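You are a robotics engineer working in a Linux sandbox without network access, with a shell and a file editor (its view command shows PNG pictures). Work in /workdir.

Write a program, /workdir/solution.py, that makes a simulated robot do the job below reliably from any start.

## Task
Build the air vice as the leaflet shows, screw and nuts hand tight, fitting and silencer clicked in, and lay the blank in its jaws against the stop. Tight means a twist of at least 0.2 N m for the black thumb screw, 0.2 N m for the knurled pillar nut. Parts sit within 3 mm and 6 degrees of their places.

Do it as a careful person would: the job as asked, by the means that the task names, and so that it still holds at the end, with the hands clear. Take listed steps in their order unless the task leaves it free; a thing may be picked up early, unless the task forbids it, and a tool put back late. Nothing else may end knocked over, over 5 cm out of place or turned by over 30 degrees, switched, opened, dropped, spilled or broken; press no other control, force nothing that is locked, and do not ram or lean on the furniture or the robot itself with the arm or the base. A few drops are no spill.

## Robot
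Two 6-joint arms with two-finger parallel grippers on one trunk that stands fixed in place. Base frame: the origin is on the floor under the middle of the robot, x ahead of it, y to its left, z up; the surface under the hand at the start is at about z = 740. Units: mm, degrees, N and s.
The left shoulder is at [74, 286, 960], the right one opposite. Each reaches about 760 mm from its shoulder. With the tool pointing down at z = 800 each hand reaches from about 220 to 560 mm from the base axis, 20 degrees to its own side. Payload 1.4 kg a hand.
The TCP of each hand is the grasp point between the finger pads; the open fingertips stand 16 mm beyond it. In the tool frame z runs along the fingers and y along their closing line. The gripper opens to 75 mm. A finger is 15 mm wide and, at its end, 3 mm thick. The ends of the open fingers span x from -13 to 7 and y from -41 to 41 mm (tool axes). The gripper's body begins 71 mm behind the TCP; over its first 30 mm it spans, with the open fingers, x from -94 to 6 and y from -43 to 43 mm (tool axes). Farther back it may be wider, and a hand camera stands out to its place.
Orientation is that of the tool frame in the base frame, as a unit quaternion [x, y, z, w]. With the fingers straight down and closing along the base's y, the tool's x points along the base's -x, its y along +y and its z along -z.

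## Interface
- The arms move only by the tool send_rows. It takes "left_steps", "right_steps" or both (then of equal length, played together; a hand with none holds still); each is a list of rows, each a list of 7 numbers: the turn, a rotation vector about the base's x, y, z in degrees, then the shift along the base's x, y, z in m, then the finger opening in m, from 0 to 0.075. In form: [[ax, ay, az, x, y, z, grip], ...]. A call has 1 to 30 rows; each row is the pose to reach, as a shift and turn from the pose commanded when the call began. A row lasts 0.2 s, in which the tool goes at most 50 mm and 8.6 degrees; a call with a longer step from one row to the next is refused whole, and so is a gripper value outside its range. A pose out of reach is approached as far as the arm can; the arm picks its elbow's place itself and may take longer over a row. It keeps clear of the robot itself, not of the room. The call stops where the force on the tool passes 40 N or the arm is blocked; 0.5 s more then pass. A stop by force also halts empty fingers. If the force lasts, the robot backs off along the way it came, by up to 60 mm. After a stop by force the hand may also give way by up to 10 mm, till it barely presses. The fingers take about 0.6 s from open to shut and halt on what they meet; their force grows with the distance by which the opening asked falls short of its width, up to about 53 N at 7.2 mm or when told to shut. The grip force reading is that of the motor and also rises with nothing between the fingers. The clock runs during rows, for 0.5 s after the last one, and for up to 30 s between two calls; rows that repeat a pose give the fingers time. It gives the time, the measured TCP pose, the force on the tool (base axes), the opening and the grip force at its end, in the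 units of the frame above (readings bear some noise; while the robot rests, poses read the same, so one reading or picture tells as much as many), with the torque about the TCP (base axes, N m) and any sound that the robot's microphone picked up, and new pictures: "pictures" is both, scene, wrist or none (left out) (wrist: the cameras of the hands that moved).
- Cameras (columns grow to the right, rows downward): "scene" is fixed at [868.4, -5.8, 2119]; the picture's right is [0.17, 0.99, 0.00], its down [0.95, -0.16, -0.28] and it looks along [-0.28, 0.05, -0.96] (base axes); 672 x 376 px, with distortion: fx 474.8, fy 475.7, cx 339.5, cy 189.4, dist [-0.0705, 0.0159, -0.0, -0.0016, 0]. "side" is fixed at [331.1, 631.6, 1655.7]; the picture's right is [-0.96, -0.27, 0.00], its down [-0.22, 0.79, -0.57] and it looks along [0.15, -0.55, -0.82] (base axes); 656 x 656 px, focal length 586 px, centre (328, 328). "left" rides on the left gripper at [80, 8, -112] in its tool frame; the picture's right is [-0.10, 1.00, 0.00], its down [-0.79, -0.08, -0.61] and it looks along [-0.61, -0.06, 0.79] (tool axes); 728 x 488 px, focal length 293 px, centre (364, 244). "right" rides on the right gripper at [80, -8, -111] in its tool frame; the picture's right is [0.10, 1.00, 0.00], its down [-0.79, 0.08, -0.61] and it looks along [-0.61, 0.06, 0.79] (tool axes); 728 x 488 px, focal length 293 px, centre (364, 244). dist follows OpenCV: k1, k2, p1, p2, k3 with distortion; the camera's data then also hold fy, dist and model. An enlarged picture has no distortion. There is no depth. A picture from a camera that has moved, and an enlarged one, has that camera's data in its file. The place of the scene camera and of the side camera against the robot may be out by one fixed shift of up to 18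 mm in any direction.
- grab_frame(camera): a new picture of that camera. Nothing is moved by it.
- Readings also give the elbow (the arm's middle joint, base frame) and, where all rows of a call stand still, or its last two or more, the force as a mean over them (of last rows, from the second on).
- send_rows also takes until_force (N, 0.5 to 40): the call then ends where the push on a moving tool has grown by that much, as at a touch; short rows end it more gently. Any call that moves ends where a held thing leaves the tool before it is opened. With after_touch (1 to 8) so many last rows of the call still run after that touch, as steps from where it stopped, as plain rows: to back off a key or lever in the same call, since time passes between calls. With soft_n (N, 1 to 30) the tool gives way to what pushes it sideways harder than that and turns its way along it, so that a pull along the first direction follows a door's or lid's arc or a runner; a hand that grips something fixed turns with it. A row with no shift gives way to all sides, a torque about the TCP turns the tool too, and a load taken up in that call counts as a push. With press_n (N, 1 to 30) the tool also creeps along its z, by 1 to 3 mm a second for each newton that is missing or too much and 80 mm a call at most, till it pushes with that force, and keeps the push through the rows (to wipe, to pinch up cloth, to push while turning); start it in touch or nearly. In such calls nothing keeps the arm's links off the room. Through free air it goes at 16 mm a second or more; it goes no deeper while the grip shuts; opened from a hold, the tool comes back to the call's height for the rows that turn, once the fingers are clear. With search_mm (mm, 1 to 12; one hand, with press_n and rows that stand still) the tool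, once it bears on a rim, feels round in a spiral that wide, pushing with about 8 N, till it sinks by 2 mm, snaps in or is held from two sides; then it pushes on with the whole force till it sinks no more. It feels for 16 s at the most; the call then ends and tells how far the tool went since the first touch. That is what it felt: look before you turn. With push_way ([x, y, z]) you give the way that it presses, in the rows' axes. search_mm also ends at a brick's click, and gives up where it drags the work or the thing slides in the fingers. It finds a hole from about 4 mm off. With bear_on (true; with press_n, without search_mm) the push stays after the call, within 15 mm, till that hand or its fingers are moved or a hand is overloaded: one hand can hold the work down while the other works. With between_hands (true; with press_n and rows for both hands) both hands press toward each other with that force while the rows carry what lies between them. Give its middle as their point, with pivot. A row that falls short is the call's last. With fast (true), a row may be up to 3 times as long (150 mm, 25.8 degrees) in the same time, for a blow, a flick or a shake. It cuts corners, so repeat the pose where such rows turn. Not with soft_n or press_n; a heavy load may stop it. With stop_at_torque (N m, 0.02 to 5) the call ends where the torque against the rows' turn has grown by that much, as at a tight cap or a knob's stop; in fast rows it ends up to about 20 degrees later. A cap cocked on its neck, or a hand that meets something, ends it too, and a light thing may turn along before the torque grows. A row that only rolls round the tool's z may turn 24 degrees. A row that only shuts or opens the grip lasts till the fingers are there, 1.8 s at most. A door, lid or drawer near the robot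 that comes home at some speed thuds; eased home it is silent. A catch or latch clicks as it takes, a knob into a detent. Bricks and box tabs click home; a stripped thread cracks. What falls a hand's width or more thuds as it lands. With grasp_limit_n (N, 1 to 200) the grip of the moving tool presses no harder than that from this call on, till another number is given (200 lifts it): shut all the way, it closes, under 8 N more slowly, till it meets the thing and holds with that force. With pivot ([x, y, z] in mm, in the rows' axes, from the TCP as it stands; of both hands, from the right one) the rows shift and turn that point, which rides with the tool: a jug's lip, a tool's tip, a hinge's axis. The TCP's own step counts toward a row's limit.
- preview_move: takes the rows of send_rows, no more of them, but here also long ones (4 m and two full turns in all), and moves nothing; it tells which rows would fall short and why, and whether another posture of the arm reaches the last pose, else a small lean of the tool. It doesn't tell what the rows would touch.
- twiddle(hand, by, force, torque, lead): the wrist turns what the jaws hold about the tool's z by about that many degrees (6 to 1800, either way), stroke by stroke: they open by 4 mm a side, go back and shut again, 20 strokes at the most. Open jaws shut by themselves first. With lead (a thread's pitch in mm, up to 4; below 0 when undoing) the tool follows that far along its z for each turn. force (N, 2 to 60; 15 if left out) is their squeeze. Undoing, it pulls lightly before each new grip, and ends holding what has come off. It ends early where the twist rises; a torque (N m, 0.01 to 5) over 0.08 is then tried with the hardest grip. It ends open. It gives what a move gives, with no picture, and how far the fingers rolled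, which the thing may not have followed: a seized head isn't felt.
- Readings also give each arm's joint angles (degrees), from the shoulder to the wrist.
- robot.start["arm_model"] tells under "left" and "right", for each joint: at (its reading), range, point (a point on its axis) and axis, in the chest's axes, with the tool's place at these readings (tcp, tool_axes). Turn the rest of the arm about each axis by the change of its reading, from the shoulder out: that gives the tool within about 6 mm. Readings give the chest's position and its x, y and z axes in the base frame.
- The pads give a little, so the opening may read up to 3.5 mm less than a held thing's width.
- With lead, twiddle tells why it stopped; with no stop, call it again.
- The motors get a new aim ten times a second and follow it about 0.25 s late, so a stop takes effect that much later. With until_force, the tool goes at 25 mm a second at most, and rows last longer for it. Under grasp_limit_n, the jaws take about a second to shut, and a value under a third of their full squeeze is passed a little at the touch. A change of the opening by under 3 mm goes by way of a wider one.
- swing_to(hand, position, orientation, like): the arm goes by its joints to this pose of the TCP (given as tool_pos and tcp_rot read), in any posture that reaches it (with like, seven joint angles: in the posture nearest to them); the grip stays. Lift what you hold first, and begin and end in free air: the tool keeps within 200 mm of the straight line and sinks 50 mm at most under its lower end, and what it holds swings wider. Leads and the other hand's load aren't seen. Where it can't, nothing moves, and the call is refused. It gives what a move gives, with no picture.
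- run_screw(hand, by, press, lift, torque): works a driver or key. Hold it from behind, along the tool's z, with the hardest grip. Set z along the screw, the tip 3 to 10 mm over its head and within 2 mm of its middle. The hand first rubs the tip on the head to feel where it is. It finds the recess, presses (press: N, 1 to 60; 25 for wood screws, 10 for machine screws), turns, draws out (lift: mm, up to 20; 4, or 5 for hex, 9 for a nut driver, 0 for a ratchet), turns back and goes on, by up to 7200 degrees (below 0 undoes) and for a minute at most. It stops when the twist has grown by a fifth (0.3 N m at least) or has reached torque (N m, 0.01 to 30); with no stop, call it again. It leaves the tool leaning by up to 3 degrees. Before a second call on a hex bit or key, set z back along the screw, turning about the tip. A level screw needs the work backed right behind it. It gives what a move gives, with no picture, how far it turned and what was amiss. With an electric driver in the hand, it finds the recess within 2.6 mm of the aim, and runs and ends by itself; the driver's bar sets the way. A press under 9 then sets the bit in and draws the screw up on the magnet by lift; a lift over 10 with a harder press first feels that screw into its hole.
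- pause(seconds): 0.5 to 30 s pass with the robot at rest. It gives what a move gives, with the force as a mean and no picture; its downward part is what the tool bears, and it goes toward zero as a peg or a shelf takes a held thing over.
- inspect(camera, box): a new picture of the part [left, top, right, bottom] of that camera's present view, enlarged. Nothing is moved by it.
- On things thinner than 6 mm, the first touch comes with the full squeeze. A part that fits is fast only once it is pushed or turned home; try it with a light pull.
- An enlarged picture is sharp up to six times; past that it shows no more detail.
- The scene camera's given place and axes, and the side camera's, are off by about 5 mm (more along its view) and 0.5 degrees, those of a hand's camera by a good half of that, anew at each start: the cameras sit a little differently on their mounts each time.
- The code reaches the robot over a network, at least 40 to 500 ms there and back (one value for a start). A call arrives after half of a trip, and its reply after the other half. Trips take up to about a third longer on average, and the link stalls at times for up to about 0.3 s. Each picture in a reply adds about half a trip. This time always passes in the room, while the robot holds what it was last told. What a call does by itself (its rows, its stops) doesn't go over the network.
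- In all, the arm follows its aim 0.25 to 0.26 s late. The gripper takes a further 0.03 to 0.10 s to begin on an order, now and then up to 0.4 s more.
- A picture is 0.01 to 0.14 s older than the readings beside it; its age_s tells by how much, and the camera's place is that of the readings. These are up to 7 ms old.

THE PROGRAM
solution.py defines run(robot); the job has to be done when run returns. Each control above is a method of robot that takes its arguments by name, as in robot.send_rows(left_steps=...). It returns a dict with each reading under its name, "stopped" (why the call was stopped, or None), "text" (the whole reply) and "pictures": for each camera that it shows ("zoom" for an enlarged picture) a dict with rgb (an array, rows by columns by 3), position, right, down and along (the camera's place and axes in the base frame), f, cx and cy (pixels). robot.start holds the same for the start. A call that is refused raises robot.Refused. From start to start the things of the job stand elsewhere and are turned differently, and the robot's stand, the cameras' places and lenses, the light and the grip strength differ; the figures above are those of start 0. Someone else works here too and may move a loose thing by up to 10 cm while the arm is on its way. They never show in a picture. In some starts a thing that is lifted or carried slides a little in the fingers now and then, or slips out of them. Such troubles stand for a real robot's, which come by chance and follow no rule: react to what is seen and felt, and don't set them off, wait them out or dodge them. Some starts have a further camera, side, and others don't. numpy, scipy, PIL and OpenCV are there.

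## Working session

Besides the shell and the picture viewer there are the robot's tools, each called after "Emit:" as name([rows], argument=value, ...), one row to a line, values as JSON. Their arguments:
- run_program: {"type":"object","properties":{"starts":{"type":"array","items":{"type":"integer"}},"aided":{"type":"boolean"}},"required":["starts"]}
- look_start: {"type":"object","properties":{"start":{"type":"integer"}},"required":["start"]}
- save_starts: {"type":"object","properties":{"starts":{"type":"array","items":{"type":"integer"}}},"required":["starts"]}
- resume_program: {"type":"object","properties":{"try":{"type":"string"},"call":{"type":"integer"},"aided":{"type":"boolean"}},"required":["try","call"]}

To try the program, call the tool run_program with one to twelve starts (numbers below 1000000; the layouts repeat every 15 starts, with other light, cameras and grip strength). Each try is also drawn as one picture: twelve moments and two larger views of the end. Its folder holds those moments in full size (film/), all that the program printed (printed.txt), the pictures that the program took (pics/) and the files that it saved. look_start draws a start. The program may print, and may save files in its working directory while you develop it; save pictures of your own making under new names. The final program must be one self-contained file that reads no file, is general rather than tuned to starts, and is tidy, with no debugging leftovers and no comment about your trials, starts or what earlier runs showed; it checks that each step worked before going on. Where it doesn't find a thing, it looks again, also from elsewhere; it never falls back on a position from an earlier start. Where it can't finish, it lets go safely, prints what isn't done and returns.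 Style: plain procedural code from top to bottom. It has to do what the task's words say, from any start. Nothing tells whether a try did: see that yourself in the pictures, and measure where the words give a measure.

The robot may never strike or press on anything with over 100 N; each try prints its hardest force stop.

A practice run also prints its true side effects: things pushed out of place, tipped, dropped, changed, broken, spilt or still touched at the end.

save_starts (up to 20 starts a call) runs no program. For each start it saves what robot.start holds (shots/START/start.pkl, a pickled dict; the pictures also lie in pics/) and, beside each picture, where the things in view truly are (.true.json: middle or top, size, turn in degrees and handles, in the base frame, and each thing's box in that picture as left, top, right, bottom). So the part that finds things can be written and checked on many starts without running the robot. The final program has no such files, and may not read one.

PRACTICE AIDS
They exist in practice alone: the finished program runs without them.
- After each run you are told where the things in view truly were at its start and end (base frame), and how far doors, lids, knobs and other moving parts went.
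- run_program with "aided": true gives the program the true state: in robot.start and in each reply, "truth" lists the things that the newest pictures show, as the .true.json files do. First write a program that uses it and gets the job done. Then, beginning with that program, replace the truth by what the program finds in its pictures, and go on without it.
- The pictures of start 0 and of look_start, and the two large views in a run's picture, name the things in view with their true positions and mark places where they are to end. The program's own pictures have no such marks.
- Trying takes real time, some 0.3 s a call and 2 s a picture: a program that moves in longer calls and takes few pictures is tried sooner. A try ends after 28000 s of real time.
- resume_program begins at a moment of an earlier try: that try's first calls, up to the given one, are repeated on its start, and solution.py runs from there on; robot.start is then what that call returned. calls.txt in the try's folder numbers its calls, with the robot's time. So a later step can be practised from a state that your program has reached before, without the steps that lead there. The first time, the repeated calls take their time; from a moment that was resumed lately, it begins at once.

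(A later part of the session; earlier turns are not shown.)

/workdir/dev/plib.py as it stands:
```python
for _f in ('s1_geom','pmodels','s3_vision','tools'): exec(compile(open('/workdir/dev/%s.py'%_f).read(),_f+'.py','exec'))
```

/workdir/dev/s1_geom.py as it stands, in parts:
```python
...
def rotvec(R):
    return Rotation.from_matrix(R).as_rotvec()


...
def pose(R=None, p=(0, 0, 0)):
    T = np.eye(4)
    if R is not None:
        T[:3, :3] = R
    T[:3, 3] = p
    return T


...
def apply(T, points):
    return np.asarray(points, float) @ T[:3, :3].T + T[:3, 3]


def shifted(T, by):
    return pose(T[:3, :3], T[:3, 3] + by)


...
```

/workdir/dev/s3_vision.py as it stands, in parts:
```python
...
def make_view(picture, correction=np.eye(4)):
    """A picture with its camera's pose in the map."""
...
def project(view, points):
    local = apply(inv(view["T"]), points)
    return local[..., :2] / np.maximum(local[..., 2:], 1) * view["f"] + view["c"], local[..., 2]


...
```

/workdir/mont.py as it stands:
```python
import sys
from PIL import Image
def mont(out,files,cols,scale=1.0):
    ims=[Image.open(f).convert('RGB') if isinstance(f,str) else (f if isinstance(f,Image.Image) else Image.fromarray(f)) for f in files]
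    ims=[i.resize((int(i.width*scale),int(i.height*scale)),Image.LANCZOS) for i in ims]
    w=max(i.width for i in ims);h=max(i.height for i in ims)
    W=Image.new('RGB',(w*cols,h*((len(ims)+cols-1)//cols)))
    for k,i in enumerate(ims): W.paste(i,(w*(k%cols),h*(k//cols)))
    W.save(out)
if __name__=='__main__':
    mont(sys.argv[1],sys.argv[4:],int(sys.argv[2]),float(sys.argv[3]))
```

View /workdir/v/a.png

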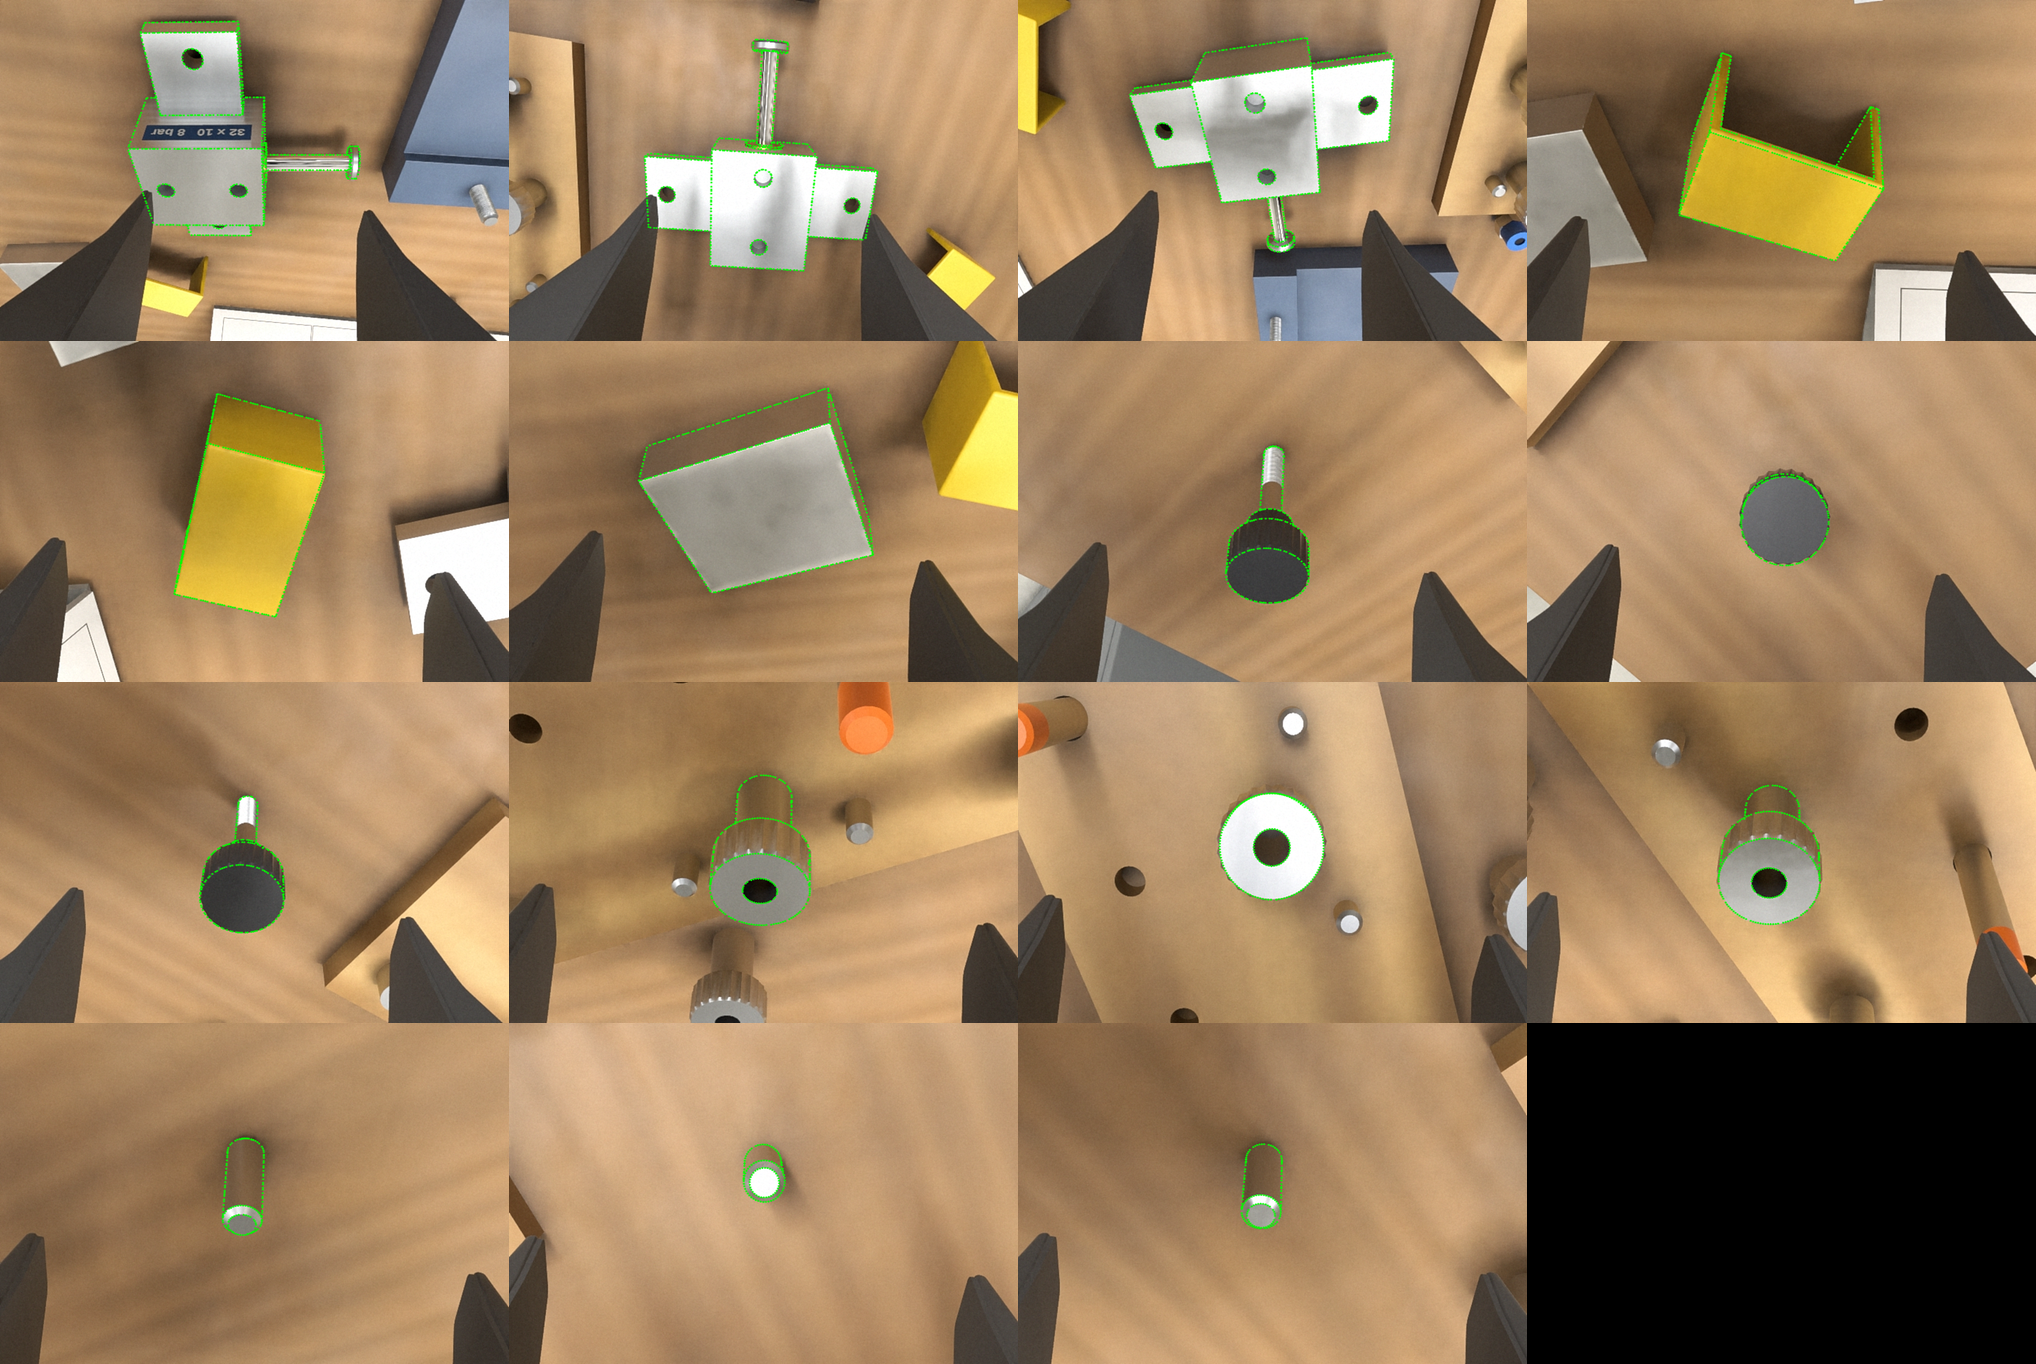

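```bash
cd /workdir/dev && cat > g1.py <<'E'
from plib import *
D=pickle.load(open('../runs/009_start9/D.pkl','rb'))
def tool(r,h): return pose(Rotation.from_quat(r[h+'_tcp_rot']).as_matrix(),r[h+'_tool_pos'])
ims=[]
for r,a,b in D:
    T=tool(r,'left'); print(r['left_opening'],T[:3].round(2).tolist())
    for p in (a,b):
        v=make_view(p); im=v['image'].copy()
        print(apply(inv(T),v['T'][:3,3]))
        for k,c in enumerate([(255,0,0),(0,255,0),(0,0,255)]):
            q=project(v,apply(T,[[0,0,0],np.eye(3)[k]*30]))[0].astype(int); cv2.line(im,tuple(q[0]),tuple(q[1]),c,1)
        ims.append(im)
mont('../v/a.png',ims[::2]+ims[1::2],4,.75)
E
python3 g1.py
```

```text
75.0 [[-0.01, 0.44, 0.9, 613.6], [0.01, 0.9, -0.44, 28.3], [-1.0, 0.01, -0.02, 1098.8]]
[-774.69    8.19  -64.68]
[-715.9  -957.61  -50.  ]
19.8 [[-0.01, 0.43, 0.9, 614.6], [0.01, 0.9, -0.43, 29.0], [-1.0, 0.01, -0.01, 1100.6]]
[-773.3     8.51  -59.89]
[-715.92 -957.42  -48.62]
75.0 [[0.43, -0.0, 0.9, 619.6], [0.9, 0.01, -0.43, 31.5], [-0.01, 1.0, 0.01, 1109.9]]
[ -9.75 765.13 -46.75]
[-974.5   689.64  -45.03]
75.0 [[-0.42, 0.01, 0.91, 619.8], [-0.91, 0.01, -0.42, 28.7], [-0.01, -1.0, 0.0, 1105.7]]
[  -9.51 -769.01  -53.22]
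[ 956.57 -713.85  -63.15]
```

View /workdir/v/a.png

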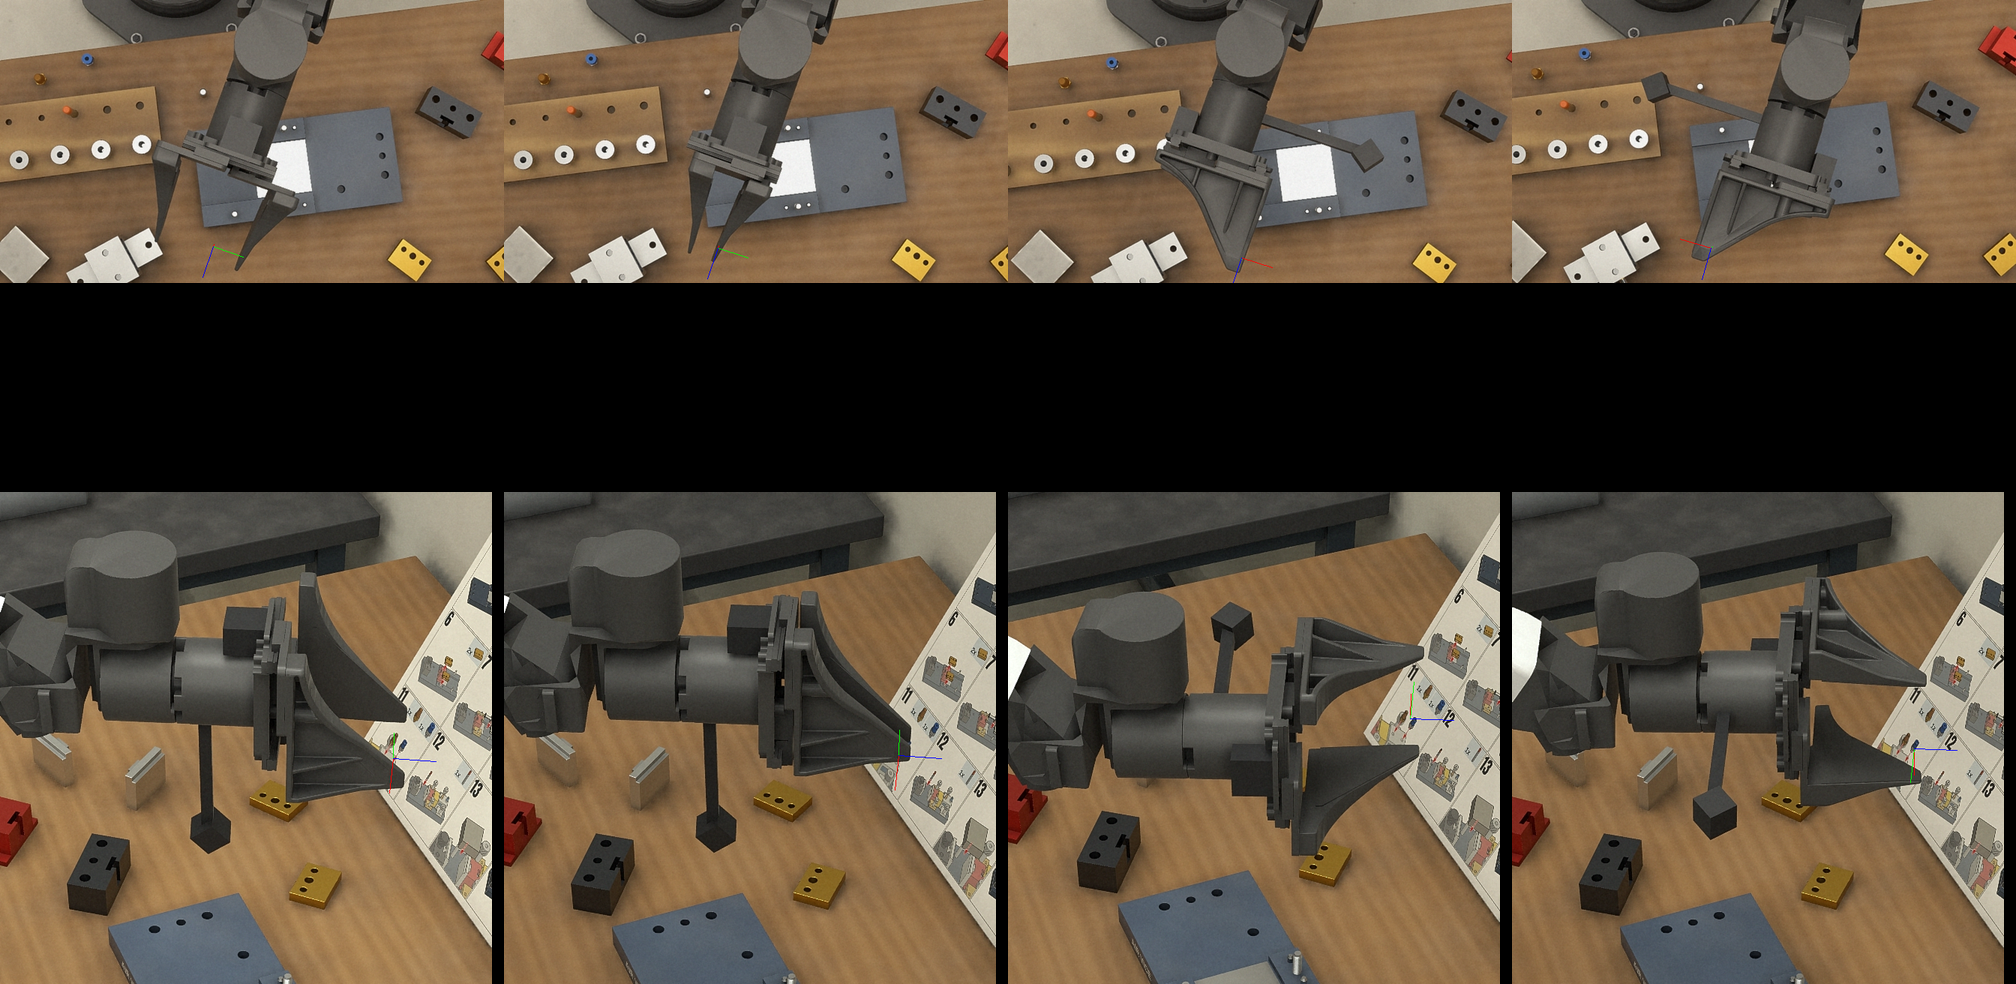

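```bash
cd /workdir/dev && cat >> tools.py <<'E'
def tool(r,h): return pose(Rotation.from_quat(r[h+'_tcp_rot']).as_matrix(),r[h+'_tool_pos'])
def rectify(v,T,ax,lim,at,s=5,g=10):
    # plane of frame T spanned by axes ax=(i,j); lim=(a0,a1,b0,b1); third coordinate = at
    a=np.arange(lim[0],lim[1],1/s); b=np.arange(lim[2],lim[3],1/s); P=np.full((len(b),len(a),3),float(at))
    P[...,ax[0]]=a[None]; P[...,ax[1]]=b[:,None]
    im=cv2.remap(v['image'],project(v,apply(T,P))[0].astype(np.float32),None,cv2.INTER_CUBIC); o=im.copy()
    for x in np.arange(np.ceil(lim[0]/g)*g,lim[1],g): u=int((x-lim[0])*s); cv2.line(o,(u,0),(u,len(b)),(255,255,0)); cv2.putText(im,'%g'%x,(u+1,10),0,.35,(255,255,255)); cv2.putText(o,'%g'%x,(u+1,10),0,.35,(255,255,255))
    for y in np.arange(np.ceil(lim[2]/g)*g,lim[3],g): u=int((y-lim[2])*s); cv2.line(o,(0,u),(len(a),u),(255,255,0)); cv2.putText(im,'%g'%y,(1,u-1),0,.35,(255,255,255)); cv2.putText(o,'%g'%y,(1,u-1),0,.35,(255,255,255))
    return cv2.addWeighted(im,.75,o,.25,0)
E
cat > g1.py <<'E'
from plib import *
D=pickle.load(open('../runs/009_start9/D.pkl','rb'))
ims=[]
for i,ax,lim,at in ((2,(0,2),(-120,110,-210,30),45),(3,(0,2),(-120,110,-210,30),-45),(0,(1,2),(-100,100,-210,30),-50)):
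    r,a,b=D[i]; ims.append(rectify(make_view(a),tool(r,'left'),ax,lim,at,3))
mont('../v/a.png',ims,3,1)
E
python3 g1.py
```

```text
(no output)
```

View /workdir/v/a.png

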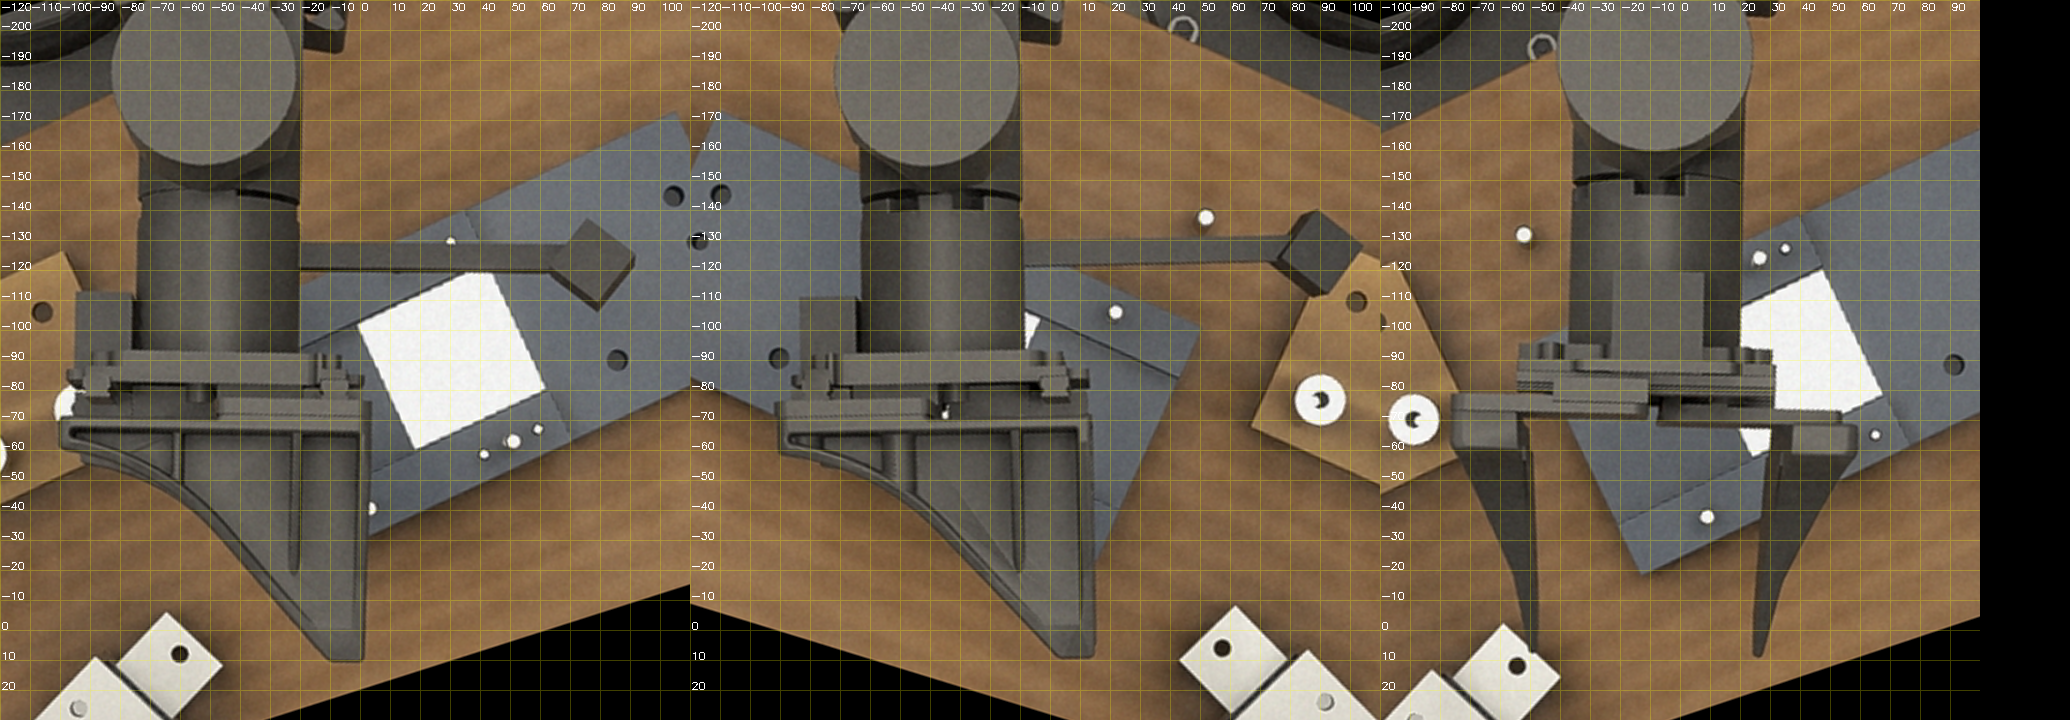

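```bash
cd /workdir/dev
python3 -c "
import pickle,numpy as np
s=pickle.load(open('../shots/0/start.pkl','rb'))
print(s.keys())
for h in ('left','right'): print(s['arm_model'][h])
D=pickle.load(open('../runs/009_start9/D.pkl','rb')); print(D[1][0]['text'])
D=pickle.load(open('../runs/010_start9/D.pkl','rb'))
np.set_printoptions(precision=2,suppress=True,linewidth=200)
for d in D[:62:1]: print(d[0],d[1],d[2][0].round(1),d[3],np.round(d[6],1))
"; for i in 0 2 5; do python3 -c "
import pickle
s=pickle.load(open('../shots/$i/start.pkl','rb'));print(s['chest position'],s['chest axes'],s['left_tool_pos'],s['right_tool_pos'])"; done
```

```text
dict_keys(['stopped', 'text', 'time_s', 'left_tool_pos', 'left_tcp_rot', 'left_force', 'left_moment', 'left_opening', 'left_finger_force', 'left_joint angles', 'left_elbow', 'right_tool_pos', 'right_tcp_rot', 'right_force', 'right_moment', 'right_opening', 'right_finger_force', 'right_joint angles', 'right_elbow', 'chest position', 'chest axes', 'pictures', 'arm_model'])
{'at': [43.61, 15.37, 0.0, 91.09, 73.22, 89.5, 43.01], 'range': [[-148.0, 173.0], [-88.0, 118.0], [0.0, 0.0], [2.0, 175.0], [-88.0, 88.0], [2.0, 178.0], [-118.0, 118.0]], 'point': [[60.0, 300.0, -40.9], [74.5, 286.2, 0.0], [74.5, 286.2, 0.0], [125.1, 237.9, 254.6], [307.6, 64.2, 242.7], [336.5, 36.6, 168.9], [307.8, 63.5, 133.4]], 'axis': [[0.0, 0.0, -1.0], [0.6897, 0.7241, 0.0], [0.0, 0.0, 0.0], [0.6897, 0.7241, 0.0], [0.6897, 0.7241, 0.0], [0.7241, -0.6897, 0.0057], [0.0019, 0.0103, 0.9999]], 'slides': [False, False, False, False, False, False, False], 'tcp': [263.6, 62.6, 2.5], 'tool_axes': [[-0.9999, 0.0105, 0.0018], [0.0105, 0.9999, -0.0103], [-0.0019, -0.0103, -0.9999]]}
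{'at': [19.84, 18.6, 0.0, 87.31, 74.14, 89.25, 19.31], 'range': [[-148.0, 173.0], [-88.0, 118.0], [0.0, 0.0], [2.0, 175.0], [-88.0, 88.0], [2.0, 178.0], [-118.0, 118.0]], 'point': [[60.0, -300.0, -40.9], [78.8, -293.2, 0.0], [78.8, -293.2, 0.0], [158.0, -264.6, 250.2], [395.1, -179.1, 240.8], [432.2, -165.7, 166.7], [394.9, -178.7, 131.5]], 'axis': [[0.0, 0.0, 1.0], [-0.3394, 0.9406, 0.0], [0.0, 0.0, 0.0], [-0.3394, 0.9406, 0.0], [-0.3394, 0.9406, 0.0], [-0.9406, -0.3394, 0.0009], [-0.0052, 0.012, -0.9999]], 'slides': [False, False, False, False, False, False, False], 'tcp': [350.2, -177.5, 0.7], 'tool_axes': [[-0.9999, -0.0093, 0.0051], [-0.0092, 0.9999, 0.0121], [-0.0052, 0.012, -0.9999]]}
time_s: 12.5
left_tool_pos: [614.6, 29.0, 1100.6]
left_tcp_rot: [0.161, 0.693, -0.154, 0.686]
left_force: [-7.8, 2.7, -1.9]
left_mean force: [-7.03, 3.0, -1.14]
left_moment: [0.12, 0.07, -0.03]
left_opening: 19.8
left_finger_force: 0.1
left_joint angles: [26.2, 24.8, 0.0, 90.9, -25.0, 90.6, -0.4]
left_elbow: [176.9, 242.1, 1199.9]
right_tool_pos: [91.6, -523.6, 978.7]
right_tcp_rot: [0.647, 0.763, -0.001, 0.002]
right_force: [0.6, -4.0, 1.9]
right_mean force: [0.98, -4.35, 1.55]
right_moment: [-0.05, -0.04, -0.06]
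right_opening: 75.0
right_finger_force: 0.0
right_joint angles: [-81.7, -0.7, 0.0, 105.6, 74.9, 90.0, -1.2]
right_elbow: [61.9, -316.9, 1223.9]
left joints allow a turn about the tool's z of: [110.0, -110.0]
chest position: [0.0, 0.0, 960.0]
chest axes: [[1.0, 0.0, 0.0], [0.0, 1.0, 0.0], [0.0, 0.0, 1.0]]
swing 1.5 0.0 [ 0.59 -0.79  0.96  1.94 -1.4  -1.97] [-6.3  0.1 -1. ]
ramp 2.5 0.0 [ 0.42 -0.75  0.94  0.57 -0.58 -0.52] [-5.   1.4 -0.1]
ramp 3.6 0.2 [ 0.41 -0.76  0.95  0.48 -0.56 -0.38] [-5.7  1.2 -0.9]
ramp 4.7 0.4 [ 0.52 -0.67  0.56  0.53 -0.25 -0.26] [-6.7  2.5 -0.2]
ramp 5.7 0.6 [ 0.62 -0.25  0.5   0.53 -0.    0.01] [-7.3  3.3 -0.9]
ramp 6.8 0.8 [ 0.66 -0.25  0.49  0.51  0.07  0.11] [-5.5  2.9 -0.4]
ramp 7.8 1.0 [ 0.72 -0.17  0.3   0.53  0.33  0.44] [-8.   3.  -0.8]
ramp 8.8 1.2 [ 0.74 -0.16  0.21  0.56  0.44  0.64] [-7.8  3.9 -1.7]
ramp 9.9 1.4 [ 0.85  0.11 -0.12  0.62  0.54  0.8 ] [-7.6  5.  -1.3]
ramp 10.9 1.6 [ 0.97  0.24 -0.13  0.6   0.61  1.02] [-7.8  4.2 -1. ]
ramp 12.0 1.8 [ 1.28  0.44 -0.29  0.65  1.15  1.21] [-7.3  4.7 -0.5]
ramp 13.1 2.0 [ 1.32  0.93 -1.09  1.07  1.2   1.23] [-8.   4.6 -0.9]
ramp 14.1 2.2 [ 1.83  1.24 -1.41  1.56  1.65  1.6 ] [-7.8  4.4 -1.4]
ramp 15.2 2.4 [ 2.02  1.34 -1.43  1.63  1.8   1.83] [-7.   3.9 -1. ]
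ramp 16.3 2.6 [ 2.18  1.4  -1.47  1.65  1.87  2.01] [-6.5  3.9 -0.6]
ramp 17.3 2.8 [ 2.36  1.94 -1.91  2.03  2.24  2.19] [-7.   4.7 -1. ]
ramp 18.4 3.0 [ 2.67  2.06 -1.99  2.04  2.42  2.48] [-7.4  4.4 -0.3]
ramp 19.5 3.2 [ 2.8   2.03 -1.98  2.07  2.46  2.63] [-7.3  4.8 -0.6]
ramp 20.6 3.4 [ 3.1   2.5  -2.91  2.84  2.84  2.98] [-7.1  3.6 -1.1]
ramp 21.6 3.6 [ 3.13  2.46 -2.86  2.88  2.92  3.02] [-5.1  3.8  0.3]
ramp 22.7 3.8 [ 3.31  2.52 -2.93  2.93  3.02  3.22] [-6.   4.5 -0.5]
ramp 23.7 4.0 [ 3.6   2.83 -3.    3.13  3.34  3.54] [-7.8  5.1 -1. ]
ramp 24.8 3.8 [ 3.6   2.86 -3.06  3.16  3.34  3.54] [-6.6  3.7 -0.5]
ramp 25.9 3.6 [ 3.55  2.83 -3.01  3.13  3.33  3.53] [-3.3  1.6 -0.8]
ramp 27.0 3.4 [ 3.43  2.85 -3.06  3.16  3.32  3.42] [-6.3  3.1 -1.2]
ramp 28.1 3.2 [ 3.31  2.84 -3.09  3.18  3.24  3.42] [-5.9  2.3 -0.3]
ramp 29.1 3.0 [ 3.3   2.86 -3.12  3.19  3.24  3.42] [-5.5  2.3 -1. ]
ramp 30.1 2.8 [ 3.27  2.82 -3.08  3.16  3.23  3.13] [ 0.  -1.6  0.1]
ramp 31.2 2.6 [ 3.06  2.82 -3.04  3.1   3.1   3.11] [ 0.4 -1.6  0.1]
ramp 32.3 2.4 [ 2.89  2.85 -3.07  3.09  3.02  3.14] [ 0.9 -1.7  0.5]
ramp 33.3 2.2 [ 2.71  2.8  -2.91  2.94  2.87  2.84] [ 4.5 -3.1  0.4]
ramp 34.4 2.0 [ 2.51  2.81 -2.9   2.93  2.85  2.71] [ 2.9 -2.1  1. ]
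ramp 35.6 1.8 [ 2.11  2.77 -2.67  2.67  2.23  2.31] [ 5.8 -3.8  1. ]
ramp 36.7 1.6 [ 2.09  2.74 -2.29  2.35  2.22  2.14] [ 5.7 -3.1  0.4]
ramp 37.9 1.4 [ 1.93  2.77 -2.29  2.33  2.22  1.95] [ 5.2 -4.7 -0.7]
ramp 39.0 1.2 [ 1.51  2.71 -1.85  1.81  1.73  1.49] [ 7.3 -4.3  0.9]
ramp 40.0 1.0 [ 1.49  2.64 -1.74  1.72  1.66  1.42] [ 7.8 -4.9  0.2]
ramp 41.1 0.8 [ 1.26  2.35 -1.6   1.71  1.63  1.27] [ 7.8 -4.1 -0.3]
ramp 42.1 0.6 [ 1.03  2.17 -1.19  1.37  1.14  1.14] [ 8.  -3.8  0.4]
ramp 43.2 0.4 [ 0.96  2.16 -1.2   1.33  1.11  0.95] [ 6.2 -3.8 -0.8]
ramp 44.2 0.2 [ 0.58  1.73 -0.91  0.93  0.82  0.63] [ 7.3 -4.2  0.4]
ramp 45.3 -0.0 [ 0.55  1.66 -0.89  0.83  0.73  0.45] [ 7.4 -4.1  0.4]
ramp 46.4 -0.2 [ 0.36  1.51 -0.91  0.85  0.65  0.31] [ 8.1 -3.9 -1. ]
ramp 47.4 -0.4 [-0.03  1.34 -0.57  0.64  0.13 -0.09] [ 8.2 -4.3  0.8]
ramp 48.5 -0.6 [-0.24  1.33 -0.59  0.63  0.02 -0.28] [ 6.1 -3.6 -0.7]
ramp 49.6 -0.8 [-0.42  0.85 -0.    0.03 -0.16 -0.26] [ 7.  -4.6 -0.2]
ramp 50.7 -1.0 [-0.68  0.81 -0.02  0.05 -0.29 -0.3 ] [ 6.9 -4.5 -0.2]
ramp 51.9 -1.2 [-0.92  0.48  0.33 -0.11 -0.64 -0.49] [ 7.7 -3.4 -0.6]
ramp 53.0 -1.4 [-0.99  0.11  0.69 -0.65 -0.78 -0.79] [ 7.8 -4.3  0.4]
ramp 54.1 -1.6 [-1.14  0.11  0.68 -0.65 -0.78 -0.97] [ 6.  -3.2 -1.4]
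ramp 55.2 -1.8 [-1.56  0.11  0.7  -0.67 -1.27 -1.28] [ 7.4 -3.2  0.1]
ramp 56.3 -2.0 [-1.56 -0.29  1.1  -1.13 -1.29 -1.39] [ 6.9 -2.9 -0.7]
ramp 57.4 -2.2 [-1.59 -0.31  1.11 -1.12 -1.33 -1.57] [ 5.6 -1.9  0.4]
ramp 58.4 -2.4 [-1.97 -0.82  1.43 -1.52 -1.76 -1.87] [ 7.2 -3.6 -0.2]
ramp 59.5 -2.6 [-2.2  -0.86  1.48 -1.59 -1.96 -2.07] [ 7.5 -3.8 -0.1]
ramp 60.5 -2.8 [-2.27 -0.86  1.47 -1.59 -1.98 -2.15] [ 4.8 -3.3  0. ]
ramp 61.6 -3.0 [-2.67 -1.62  2.12 -2.03 -2.48 -2.39] [ 8.3 -3.   0.1]
ramp 62.7 -2.8 [-2.7  -1.62  2.1  -2.03 -2.54 -2.4 ] [ 5.9 -3.9  0. ]
ramp 63.7 -2.6 [-2.63 -1.6   2.07 -1.98 -2.46 -2.49] [ 3.1 -1.2 -0.8]
ramp 64.8 -2.4 [-2.56 -1.62  2.05 -1.97 -2.44 -2.4 ] [ 2.  -0.4 -0.2]
ramp 65.8 -2.2 [-2.41 -1.57  2.   -1.97 -2.38 -2.39] [-2.   0.7 -2.1]
ramp 66.9 -2.0 [-2.38 -1.57  1.99 -1.97 -2.39 -2.38] [-1.   1.3 -0.6]
[-0.1, -0.0, 959.9] [[1.0, 0.0, 0.0], [0.0, 1.0, 0.0], [0.0, 0.0, 1.0]] [263.7, 62.6, 962.4] [350.2, -177.5, 960.8]
[0.0, -0.0, 960.0] [[1.0, 0.0, 0.0], [0.0, 1.0, 0.0], [0.0, 0.0, 1.0]] [271.8, -0.0, 962.9] [284.3, -316.8, 1027.1]
[-0.0, 0.2, 960.1] [[1.0, 0.0, 0.0], [0.0, 1.0, 0.0], [0.0, 0.0, 1.0]] [298.0, 402.3, 981.6] [302.1, -253.4, 960.2]
```

```bash
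cd /workdir/dev && cat > s4_arm.py <<'E'


# ---------------------------------------------------------------- the arms' geometry

LIMITS = np.array([[-125, -60, 24, -88, -88, -118], [125, 112, 170, 88, 88, 118]], float)
WRIST = np.array([-44.0, 0.0, -166.3])
OFFSET, UPPER_ARM, FOREARM, CROOK, WRIST_LINK = 20.0, 264.0, 252.24, 13.76, 74.0


def tool_pose(arm, angles):
    """The tool's pose at these joint angles, and its twist for a degree of each joint."""
    links = ((0, 0, 0), (OFFSET, 0, 0), (0, 0, UPPER_ARM), ry(-CROOK) @ (0, 0, FOREARM), (0, 0, WRIST_LINK), (0, 0, 0))
    T, axes, points = pose(p=arm.shoulder), [], []
    for link, axis, angle in zip(links, (2, 1, 1, 1, 0, 2), np.radians(angles)):
        T = T @ pose(rot(np.eye(3)[axis] * angle), link)
        axes.append(T[:3, axis])
        points.append(T[:3, 3])
    T = T @ pose(p=-WRIST)
    return T, np.radians(np.vstack([np.cross(axes, T[:3, 3] - points).T, np.transpose(axes)]))


def joint_angles(arm, T):
    """The joint angles for one tool pose or a stack of them, and the degrees left to the nearest limit."""
    R = T[..., :3, :3]
    x, y, z = np.moveaxis(R @ WRIST + T[..., :3, 3] - arm.shoulder, -1, 0)
    swing = np.arctan2(y, x)
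    c, s = np.cos(swing)[..., None], np.sin(swing)[..., None]
    outward, sideways = c * R[..., 0, :] + s * R[..., 1, :], c * R[..., 1, :] - s * R[..., 0, :]
    pitch = np.arctan2(outward[..., 2], R[..., 2, 2]) % (2 * np.pi)
    out, up = np.hypot(x, y) - OFFSET - WRIST_LINK * np.sin(pitch), z - WRIST_LINK * np.cos(pitch)
    cosine = (out ** 2 + up ** 2 - UPPER_ARM ** 2 - FOREARM ** 2) / (2 * UPPER_ARM * FOREARM)
    elbow = np.arccos(np.clip(cosine, -1, 1))
    shoulder = np.arctan2(out, up) - np.arctan2(FOREARM * np.sin(elbow), UPPER_ARM + FOREARM * np.cos(elbow))
    angles = np.degrees(np.stack([swing, shoulder, elbow + np.radians(CROOK), pitch - shoulder - elbow - np.radians(CROOK),
                                  -np.arcsin(np.clip(sideways[..., 2], -1, 1)),
                                  np.arctan2(sideways[..., 0], sideways[..., 1])], -1))
    return angles, np.minimum(angles - LIMITS[0], LIMITS[1] - angles).min(-1)
E
cat > plib.py <<'E'
from types import SimpleNamespace
for _f in ('s1_geom','pmodels','s3_vision','s4_arm','tools'): exec(compile(open('/workdir/dev/%s.py'%_f).read(),_f+'.py','exec'))
E
cat > t.py <<'E'
from plib import *
D=pickle.load(open('../runs/008_start2/D.pkl','rb'))
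E=[]
for n,l in D.items():
    for h,r,_,_ in l:
        s=-1 if h=='left' else 1
        arm=SimpleNamespace(shoulder=np.array([60,-300*s,0])+r['chest position'])
        q=np.array(r[h+'_joint angles'])[[0,1,3,4,5,6]]; a=(q-[0,0,0,0,90,0])*[s,1,1,1,s,s]
        b,m=joint_angles(arm,tool(r,h)); E.append(np.r_[b-a,tool_pose(arm,b)[0][:3,3]-tool(r,h)[:3,3]])
print(np.mean(E,0),np.std(E,0))
E
python3 t.py
```

```text
[ 0.01  0.    0.   -0.   -0.   -0.   -0.    0.   -0.  ] [0.05 0.04 0.05 0.05 0.05 0.05 0.   0.   0.  ]
```

```bash
cd /workdir && cat > solution.py <<'E'
import sys
sys.path.insert(0,'/workdir/dev')
from plib import *
def run(robot):
    D=[]; rng=np.random.default_rng(0); arms={}
    centre=np.array([400,-80.]) if abs(robot.start['left_tool_pos'][1])<1 else np.array([560,100.])
    for h,s in (('left',1),('right',-1)):
        arm=arms[h]=SimpleNamespace(name=h,shoulder=np.array([60,300*s,960.]),park=pose(rz(80*s)@DOWN,(90,520*s,980)),grip=75)
        robot.swing_to(hand=h,position=list(arm.park[:3,3]),orientation=list(Rotation.from_matrix(arm.park[:3,:3]).as_quat())); arm.sent=arm.park; arm.a=joint_angles(arm,arm.park)[0]
    def send(arm,As,**k):
        for i in range(0,len(As),30):
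            C=arm.sent; Ts=[tool_pose(arm,a)[0] for a in As[i:i+30]]
            r=robot.send_rows(**{arm.name+'_steps':[list(np.degrees(rotvec(T[:3,:3]@C[:3,:3].T)))+list((T[:3,3]-C[:3,3])/1000)+[arm.grip/1000] for T in Ts]},**k)
            arm.sent=Ts[-1]; arm.a=As[-1]
            if r['stopped']: print(r['text'])
        return r
    def go(arm,a):
        n=int(np.abs(a-arm.a).sum()/6)+2
        return send(arm,[arm.a+(a-arm.a)*(i+1)/n for i in range(n)]+[a],fast=True)
    def rec(tag,arm,r,pic=True):
        D.append((tag,arm.name,arm.a,r,robot.grab_frame(camera=arm.name)['pictures'][arm.name] if pic else None))
    A=np.array([.6,2.2,-1.8,1.2,.9,.8])
    def dither(arm,a): return send(arm,[a+A*(-1)**i*(2.2-2*i/27) for i in range(28)]+[a],fast=True)
    for h,arm in arms.items():
        n=0
        while n<16:
            p=np.r_[centre+[rng.uniform(-50,50),rng.uniform(-120,120)],rng.uniform(850,890)]
            az=np.degrees(np.arctan2(*(p-arm.shoulder)[1::-1]))
            a,m=joint_angles(arm,pose(rz(az+rng.uniform(-80,80))@ry(-rng.uniform(-10,45))@DOWN,p))
            if m<8: continue
            arm.grip=[75,50,30,12][n%4]; n+=1
            rec('go',arm,go(arm,a)); rec('dither',arm,dither(arm,a))
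        arm.grip=75
        p=np.r_[centre+[-30,60 if h=='left' else -60],860]; az=np.degrees(np.arctan2(*(p-arm.shoulder)[1::-1]))
        for t in range(0,50,5):
            a,m=joint_angles(arm,pose(rz(az)@ry(-t)@DOWN,p))
            if m>15: break
        go(arm,a); rec('ramp',arm,dither(arm,a))
        sg=np.sign(A)
        for d in list(np.arange(0,2.5,.3))+list(np.arange(2.4,-2.5,-.3))+list(np.arange(-2.4,1,.3)): rec('ramp',arm,send(arm,[a+sg*d]))
        rec('creep',arm,dither(arm,a))
        for f in (.3,-.3,.5,-.5,.7,-.7):
            rec('creep',arm,send(arm,[a+sg*f*np.array([.45,1.4,1.05,.95,.7,.56])]))
            for i in range(3): rec('creep',arm,robot.pause(seconds=4),i==2)
        if h=='left': print(robot.preview_move(left_steps=[[0,0,0,0,0,.01,.075],[0,0,0,0.5,0,0,.075]])['text'])
        go(arm,joint_angles(arm,shifted(arm.sent,80*UP))[0]); go(arm,joint_angles(arm,arm.park)[0])
    pickle.dump(D,open('D.pkl','wb'))
E
```

```text
(no output)
```

Emit:
run_program(starts=[2,9])

```text
start 2: the program ran to its end; ended at 738 s after 386 calls; force stops 0; side effects: none; picture: runs/011_start2/film.png
truly, at the start (base frame, mm): short dowel pin middle [583.0, -138.0, 755.0], turned 79.0 degrees; short dowel pin middle [401.0, -551.0, 755.0], turned 47.0 degrees; fixed jaw middle [260.0, -12.0, 756.0], turned 8.0 degrees; sliding jaw middle [256.0, 146.0, 756.0], turned 86.0 degrees; keeper strip middle [300.0, 241.0, 745.0], turned 149.0 degrees; stepped soft jaw middle [342.0, 168.0, 760.0], turned -51.0 degrees; keeper strip middle [489.0, 72.0, 745.0], turned -6.0 degrees; stepped soft jaw middle [403.0, 270.0, 760.0], turned 177.0 degrees; air cylinder middle [435.0, -310.0, 761.0], turned -85.0 degrees; rod guard middle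 [547.0, -370.0, 758.0], turned -25.0 degrees; orange tipped stop pin middle [257.0, -383.0, 777.0], turned -90.0 degrees; trial blank middle [566.0, -456.0, 750.0], turned -83.0 degrees; black thumb screw middle [290.0, -616.0, 773.0], turned 104.0 degrees; knurled pillar nut middle [299.0, -297.0, 774.0], turned 4.0 degrees; knurled pillar nut middle [313.0, -347.0, 774.0], turned -90.0 degrees; knurled pillar nut middle [300.0, -424.0, 774.0], turned 101.0 degrees
truly, at the end (base frame, mm): short dowel pin middle [583.0, -138.0, 755.0], turned 79.0 degrees; short dowel pin middle [401.0, -551.0, 755.0], turned 47.0 degrees; fixed jaw middle [260.0, -12.0, 756.0], turned 8.0 degrees; sliding jaw middle [256.0, 146.0, 756.0], turned 86.0 degrees; keeper strip middle [300.0, 241.0, 745.0], turned 149.0 degrees; stepped soft jaw middle [342.0, 168.0, 760.0], turned -51.0 degrees; keeper strip middle [489.0, 72.0, 745.0], turned -6.0 degrees; stepped soft jaw middle [403.0, 270.0, 760.0], turned 177.0 degrees; air cylinder middle [435.0, -310.0, 761.0], turned -85.0 degrees; rod guard middle [547.0, -370.0, 758.0], turned -25.0 degrees; orange tipped stop pin middle [257.0, -383.0, 777.0], turned -90.0 degrees; trial blank middle [566.0, -456.0, 750.0], turned -83.0 degrees; black thumb screw middle [290.0, -616.0, 773.0], turned 104.0 degrees; knurled pillar nut middle [299.0, -297.0, 774.0], turned 4.0 degrees; knurled pillar nut middle [313.0, -347.0, 774.0], turned -90.0 degrees; knurled pillar nut middle [300.0, -424.0, 774.0], turned 101.0 degrees
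left hand would fall short: row 2 (row 2: joint 4 at its end (1 is at the shoulder); short by 436.0 mm and 0.0 degrees; no clear posture reaches the last pose from here)

start 9: the program ran to its end; ended at 816 s after 377 calls; force stops 0; side effects: none; picture: runs/011_start9/film.png
truly, at the start (base frame, mm): short dowel pin middle [528.0, -300.0, 755.0], turned -70.0 degrees; short dowel pin middle [419.0, 36.0, 755.0], turned 34.0 degrees; fixed jaw middle [488.0, 364.0, 756.0], turned -36.0 degrees; sliding jaw middle [422.0, 466.0, 756.0], turned 138.0 degrees; keeper strip middle [680.0, 285.0, 745.0], turned 46.0 degrees; stepped soft jaw middle [575.0, 486.0, 760.0], turned -52.0 degrees; keeper strip middle [697.0, 418.0, 745.0], turned 123.0 degrees; stepped soft jaw middle [505.0, 553.0, 760.0], turned -162.0 degrees; air cylinder middle [656.0, -102.0, 761.0], turned -159.0 degrees; rod guard middle [439.0, -393.0, 758.0], turned 116.0 degrees; orange tipped stop pin middle [425.0, -142.0, 777.0], turned -90.0 degrees; trial blank middle [608.0, -238.0, 750.0], turned 39.0 degrees; black thumb screw middle [421.0, -307.0, 773.0], turned -23.0 degrees; knurled pillar nut middle [481.0, -52.0, 774.0], turned -90.0 degrees; knurled pillar nut middle [481.0, -106.0, 774.0], turned -90.0 degrees; knurled pillar nut middle [481.0, -160.0, 774.0], turned -90.0 degrees
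truly, at the end (base frame, mm): short dowel pin middle [528.0, -300.0, 755.0], turned -70.0 degrees; short dowel pin middle [419.0, 36.0, 755.0], turned 34.0 degrees; fixed jaw middle [488.0, 364.0, 756.0], turned -36.0 degrees; sliding jaw middle [422.0, 466.0, 756.0], turned 138.0 degrees; keeper strip middle [680.0, 285.0, 745.0], turned 46.0 degrees; stepped soft jaw middle [575.0, 486.0, 760.0], turned -52.0 degrees; keeper strip middle [697.0, 418.0, 745.0], turned 123.0 degrees; stepped soft jaw middle [505.0, 553.0, 760.0], turned -162.0 degrees; air cylinder middle [656.0, -102.0, 761.0], turned -159.0 degrees; rod guard middle [439.0, -393.0, 758.0], turned 116.0 degrees; orange tipped stop pin middle [425.0, -142.0, 777.0], turned -90.0 degrees; trial blank middle [608.0, -238.0, 750.0], turned 39.0 degrees; black thumb screw middle [421.0, -307.0, 773.0], turned -23.0 degrees; knurled pillar nut middle [481.0, -52.0, 774.0], turned -90.0 degrees; knurled pillar nut middle [481.0, -106.0, 774.0], turned -90.0 degrees; knurled pillar nut middle [481.0, -160.0, 774.0], turned -90.0 degrees
left hand would fall short: row 2 (row 2: the arm can't take that pose from this posture; short by 477.0 mm and 0.0 degrees; no clear posture reaches the last pose from here)
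```

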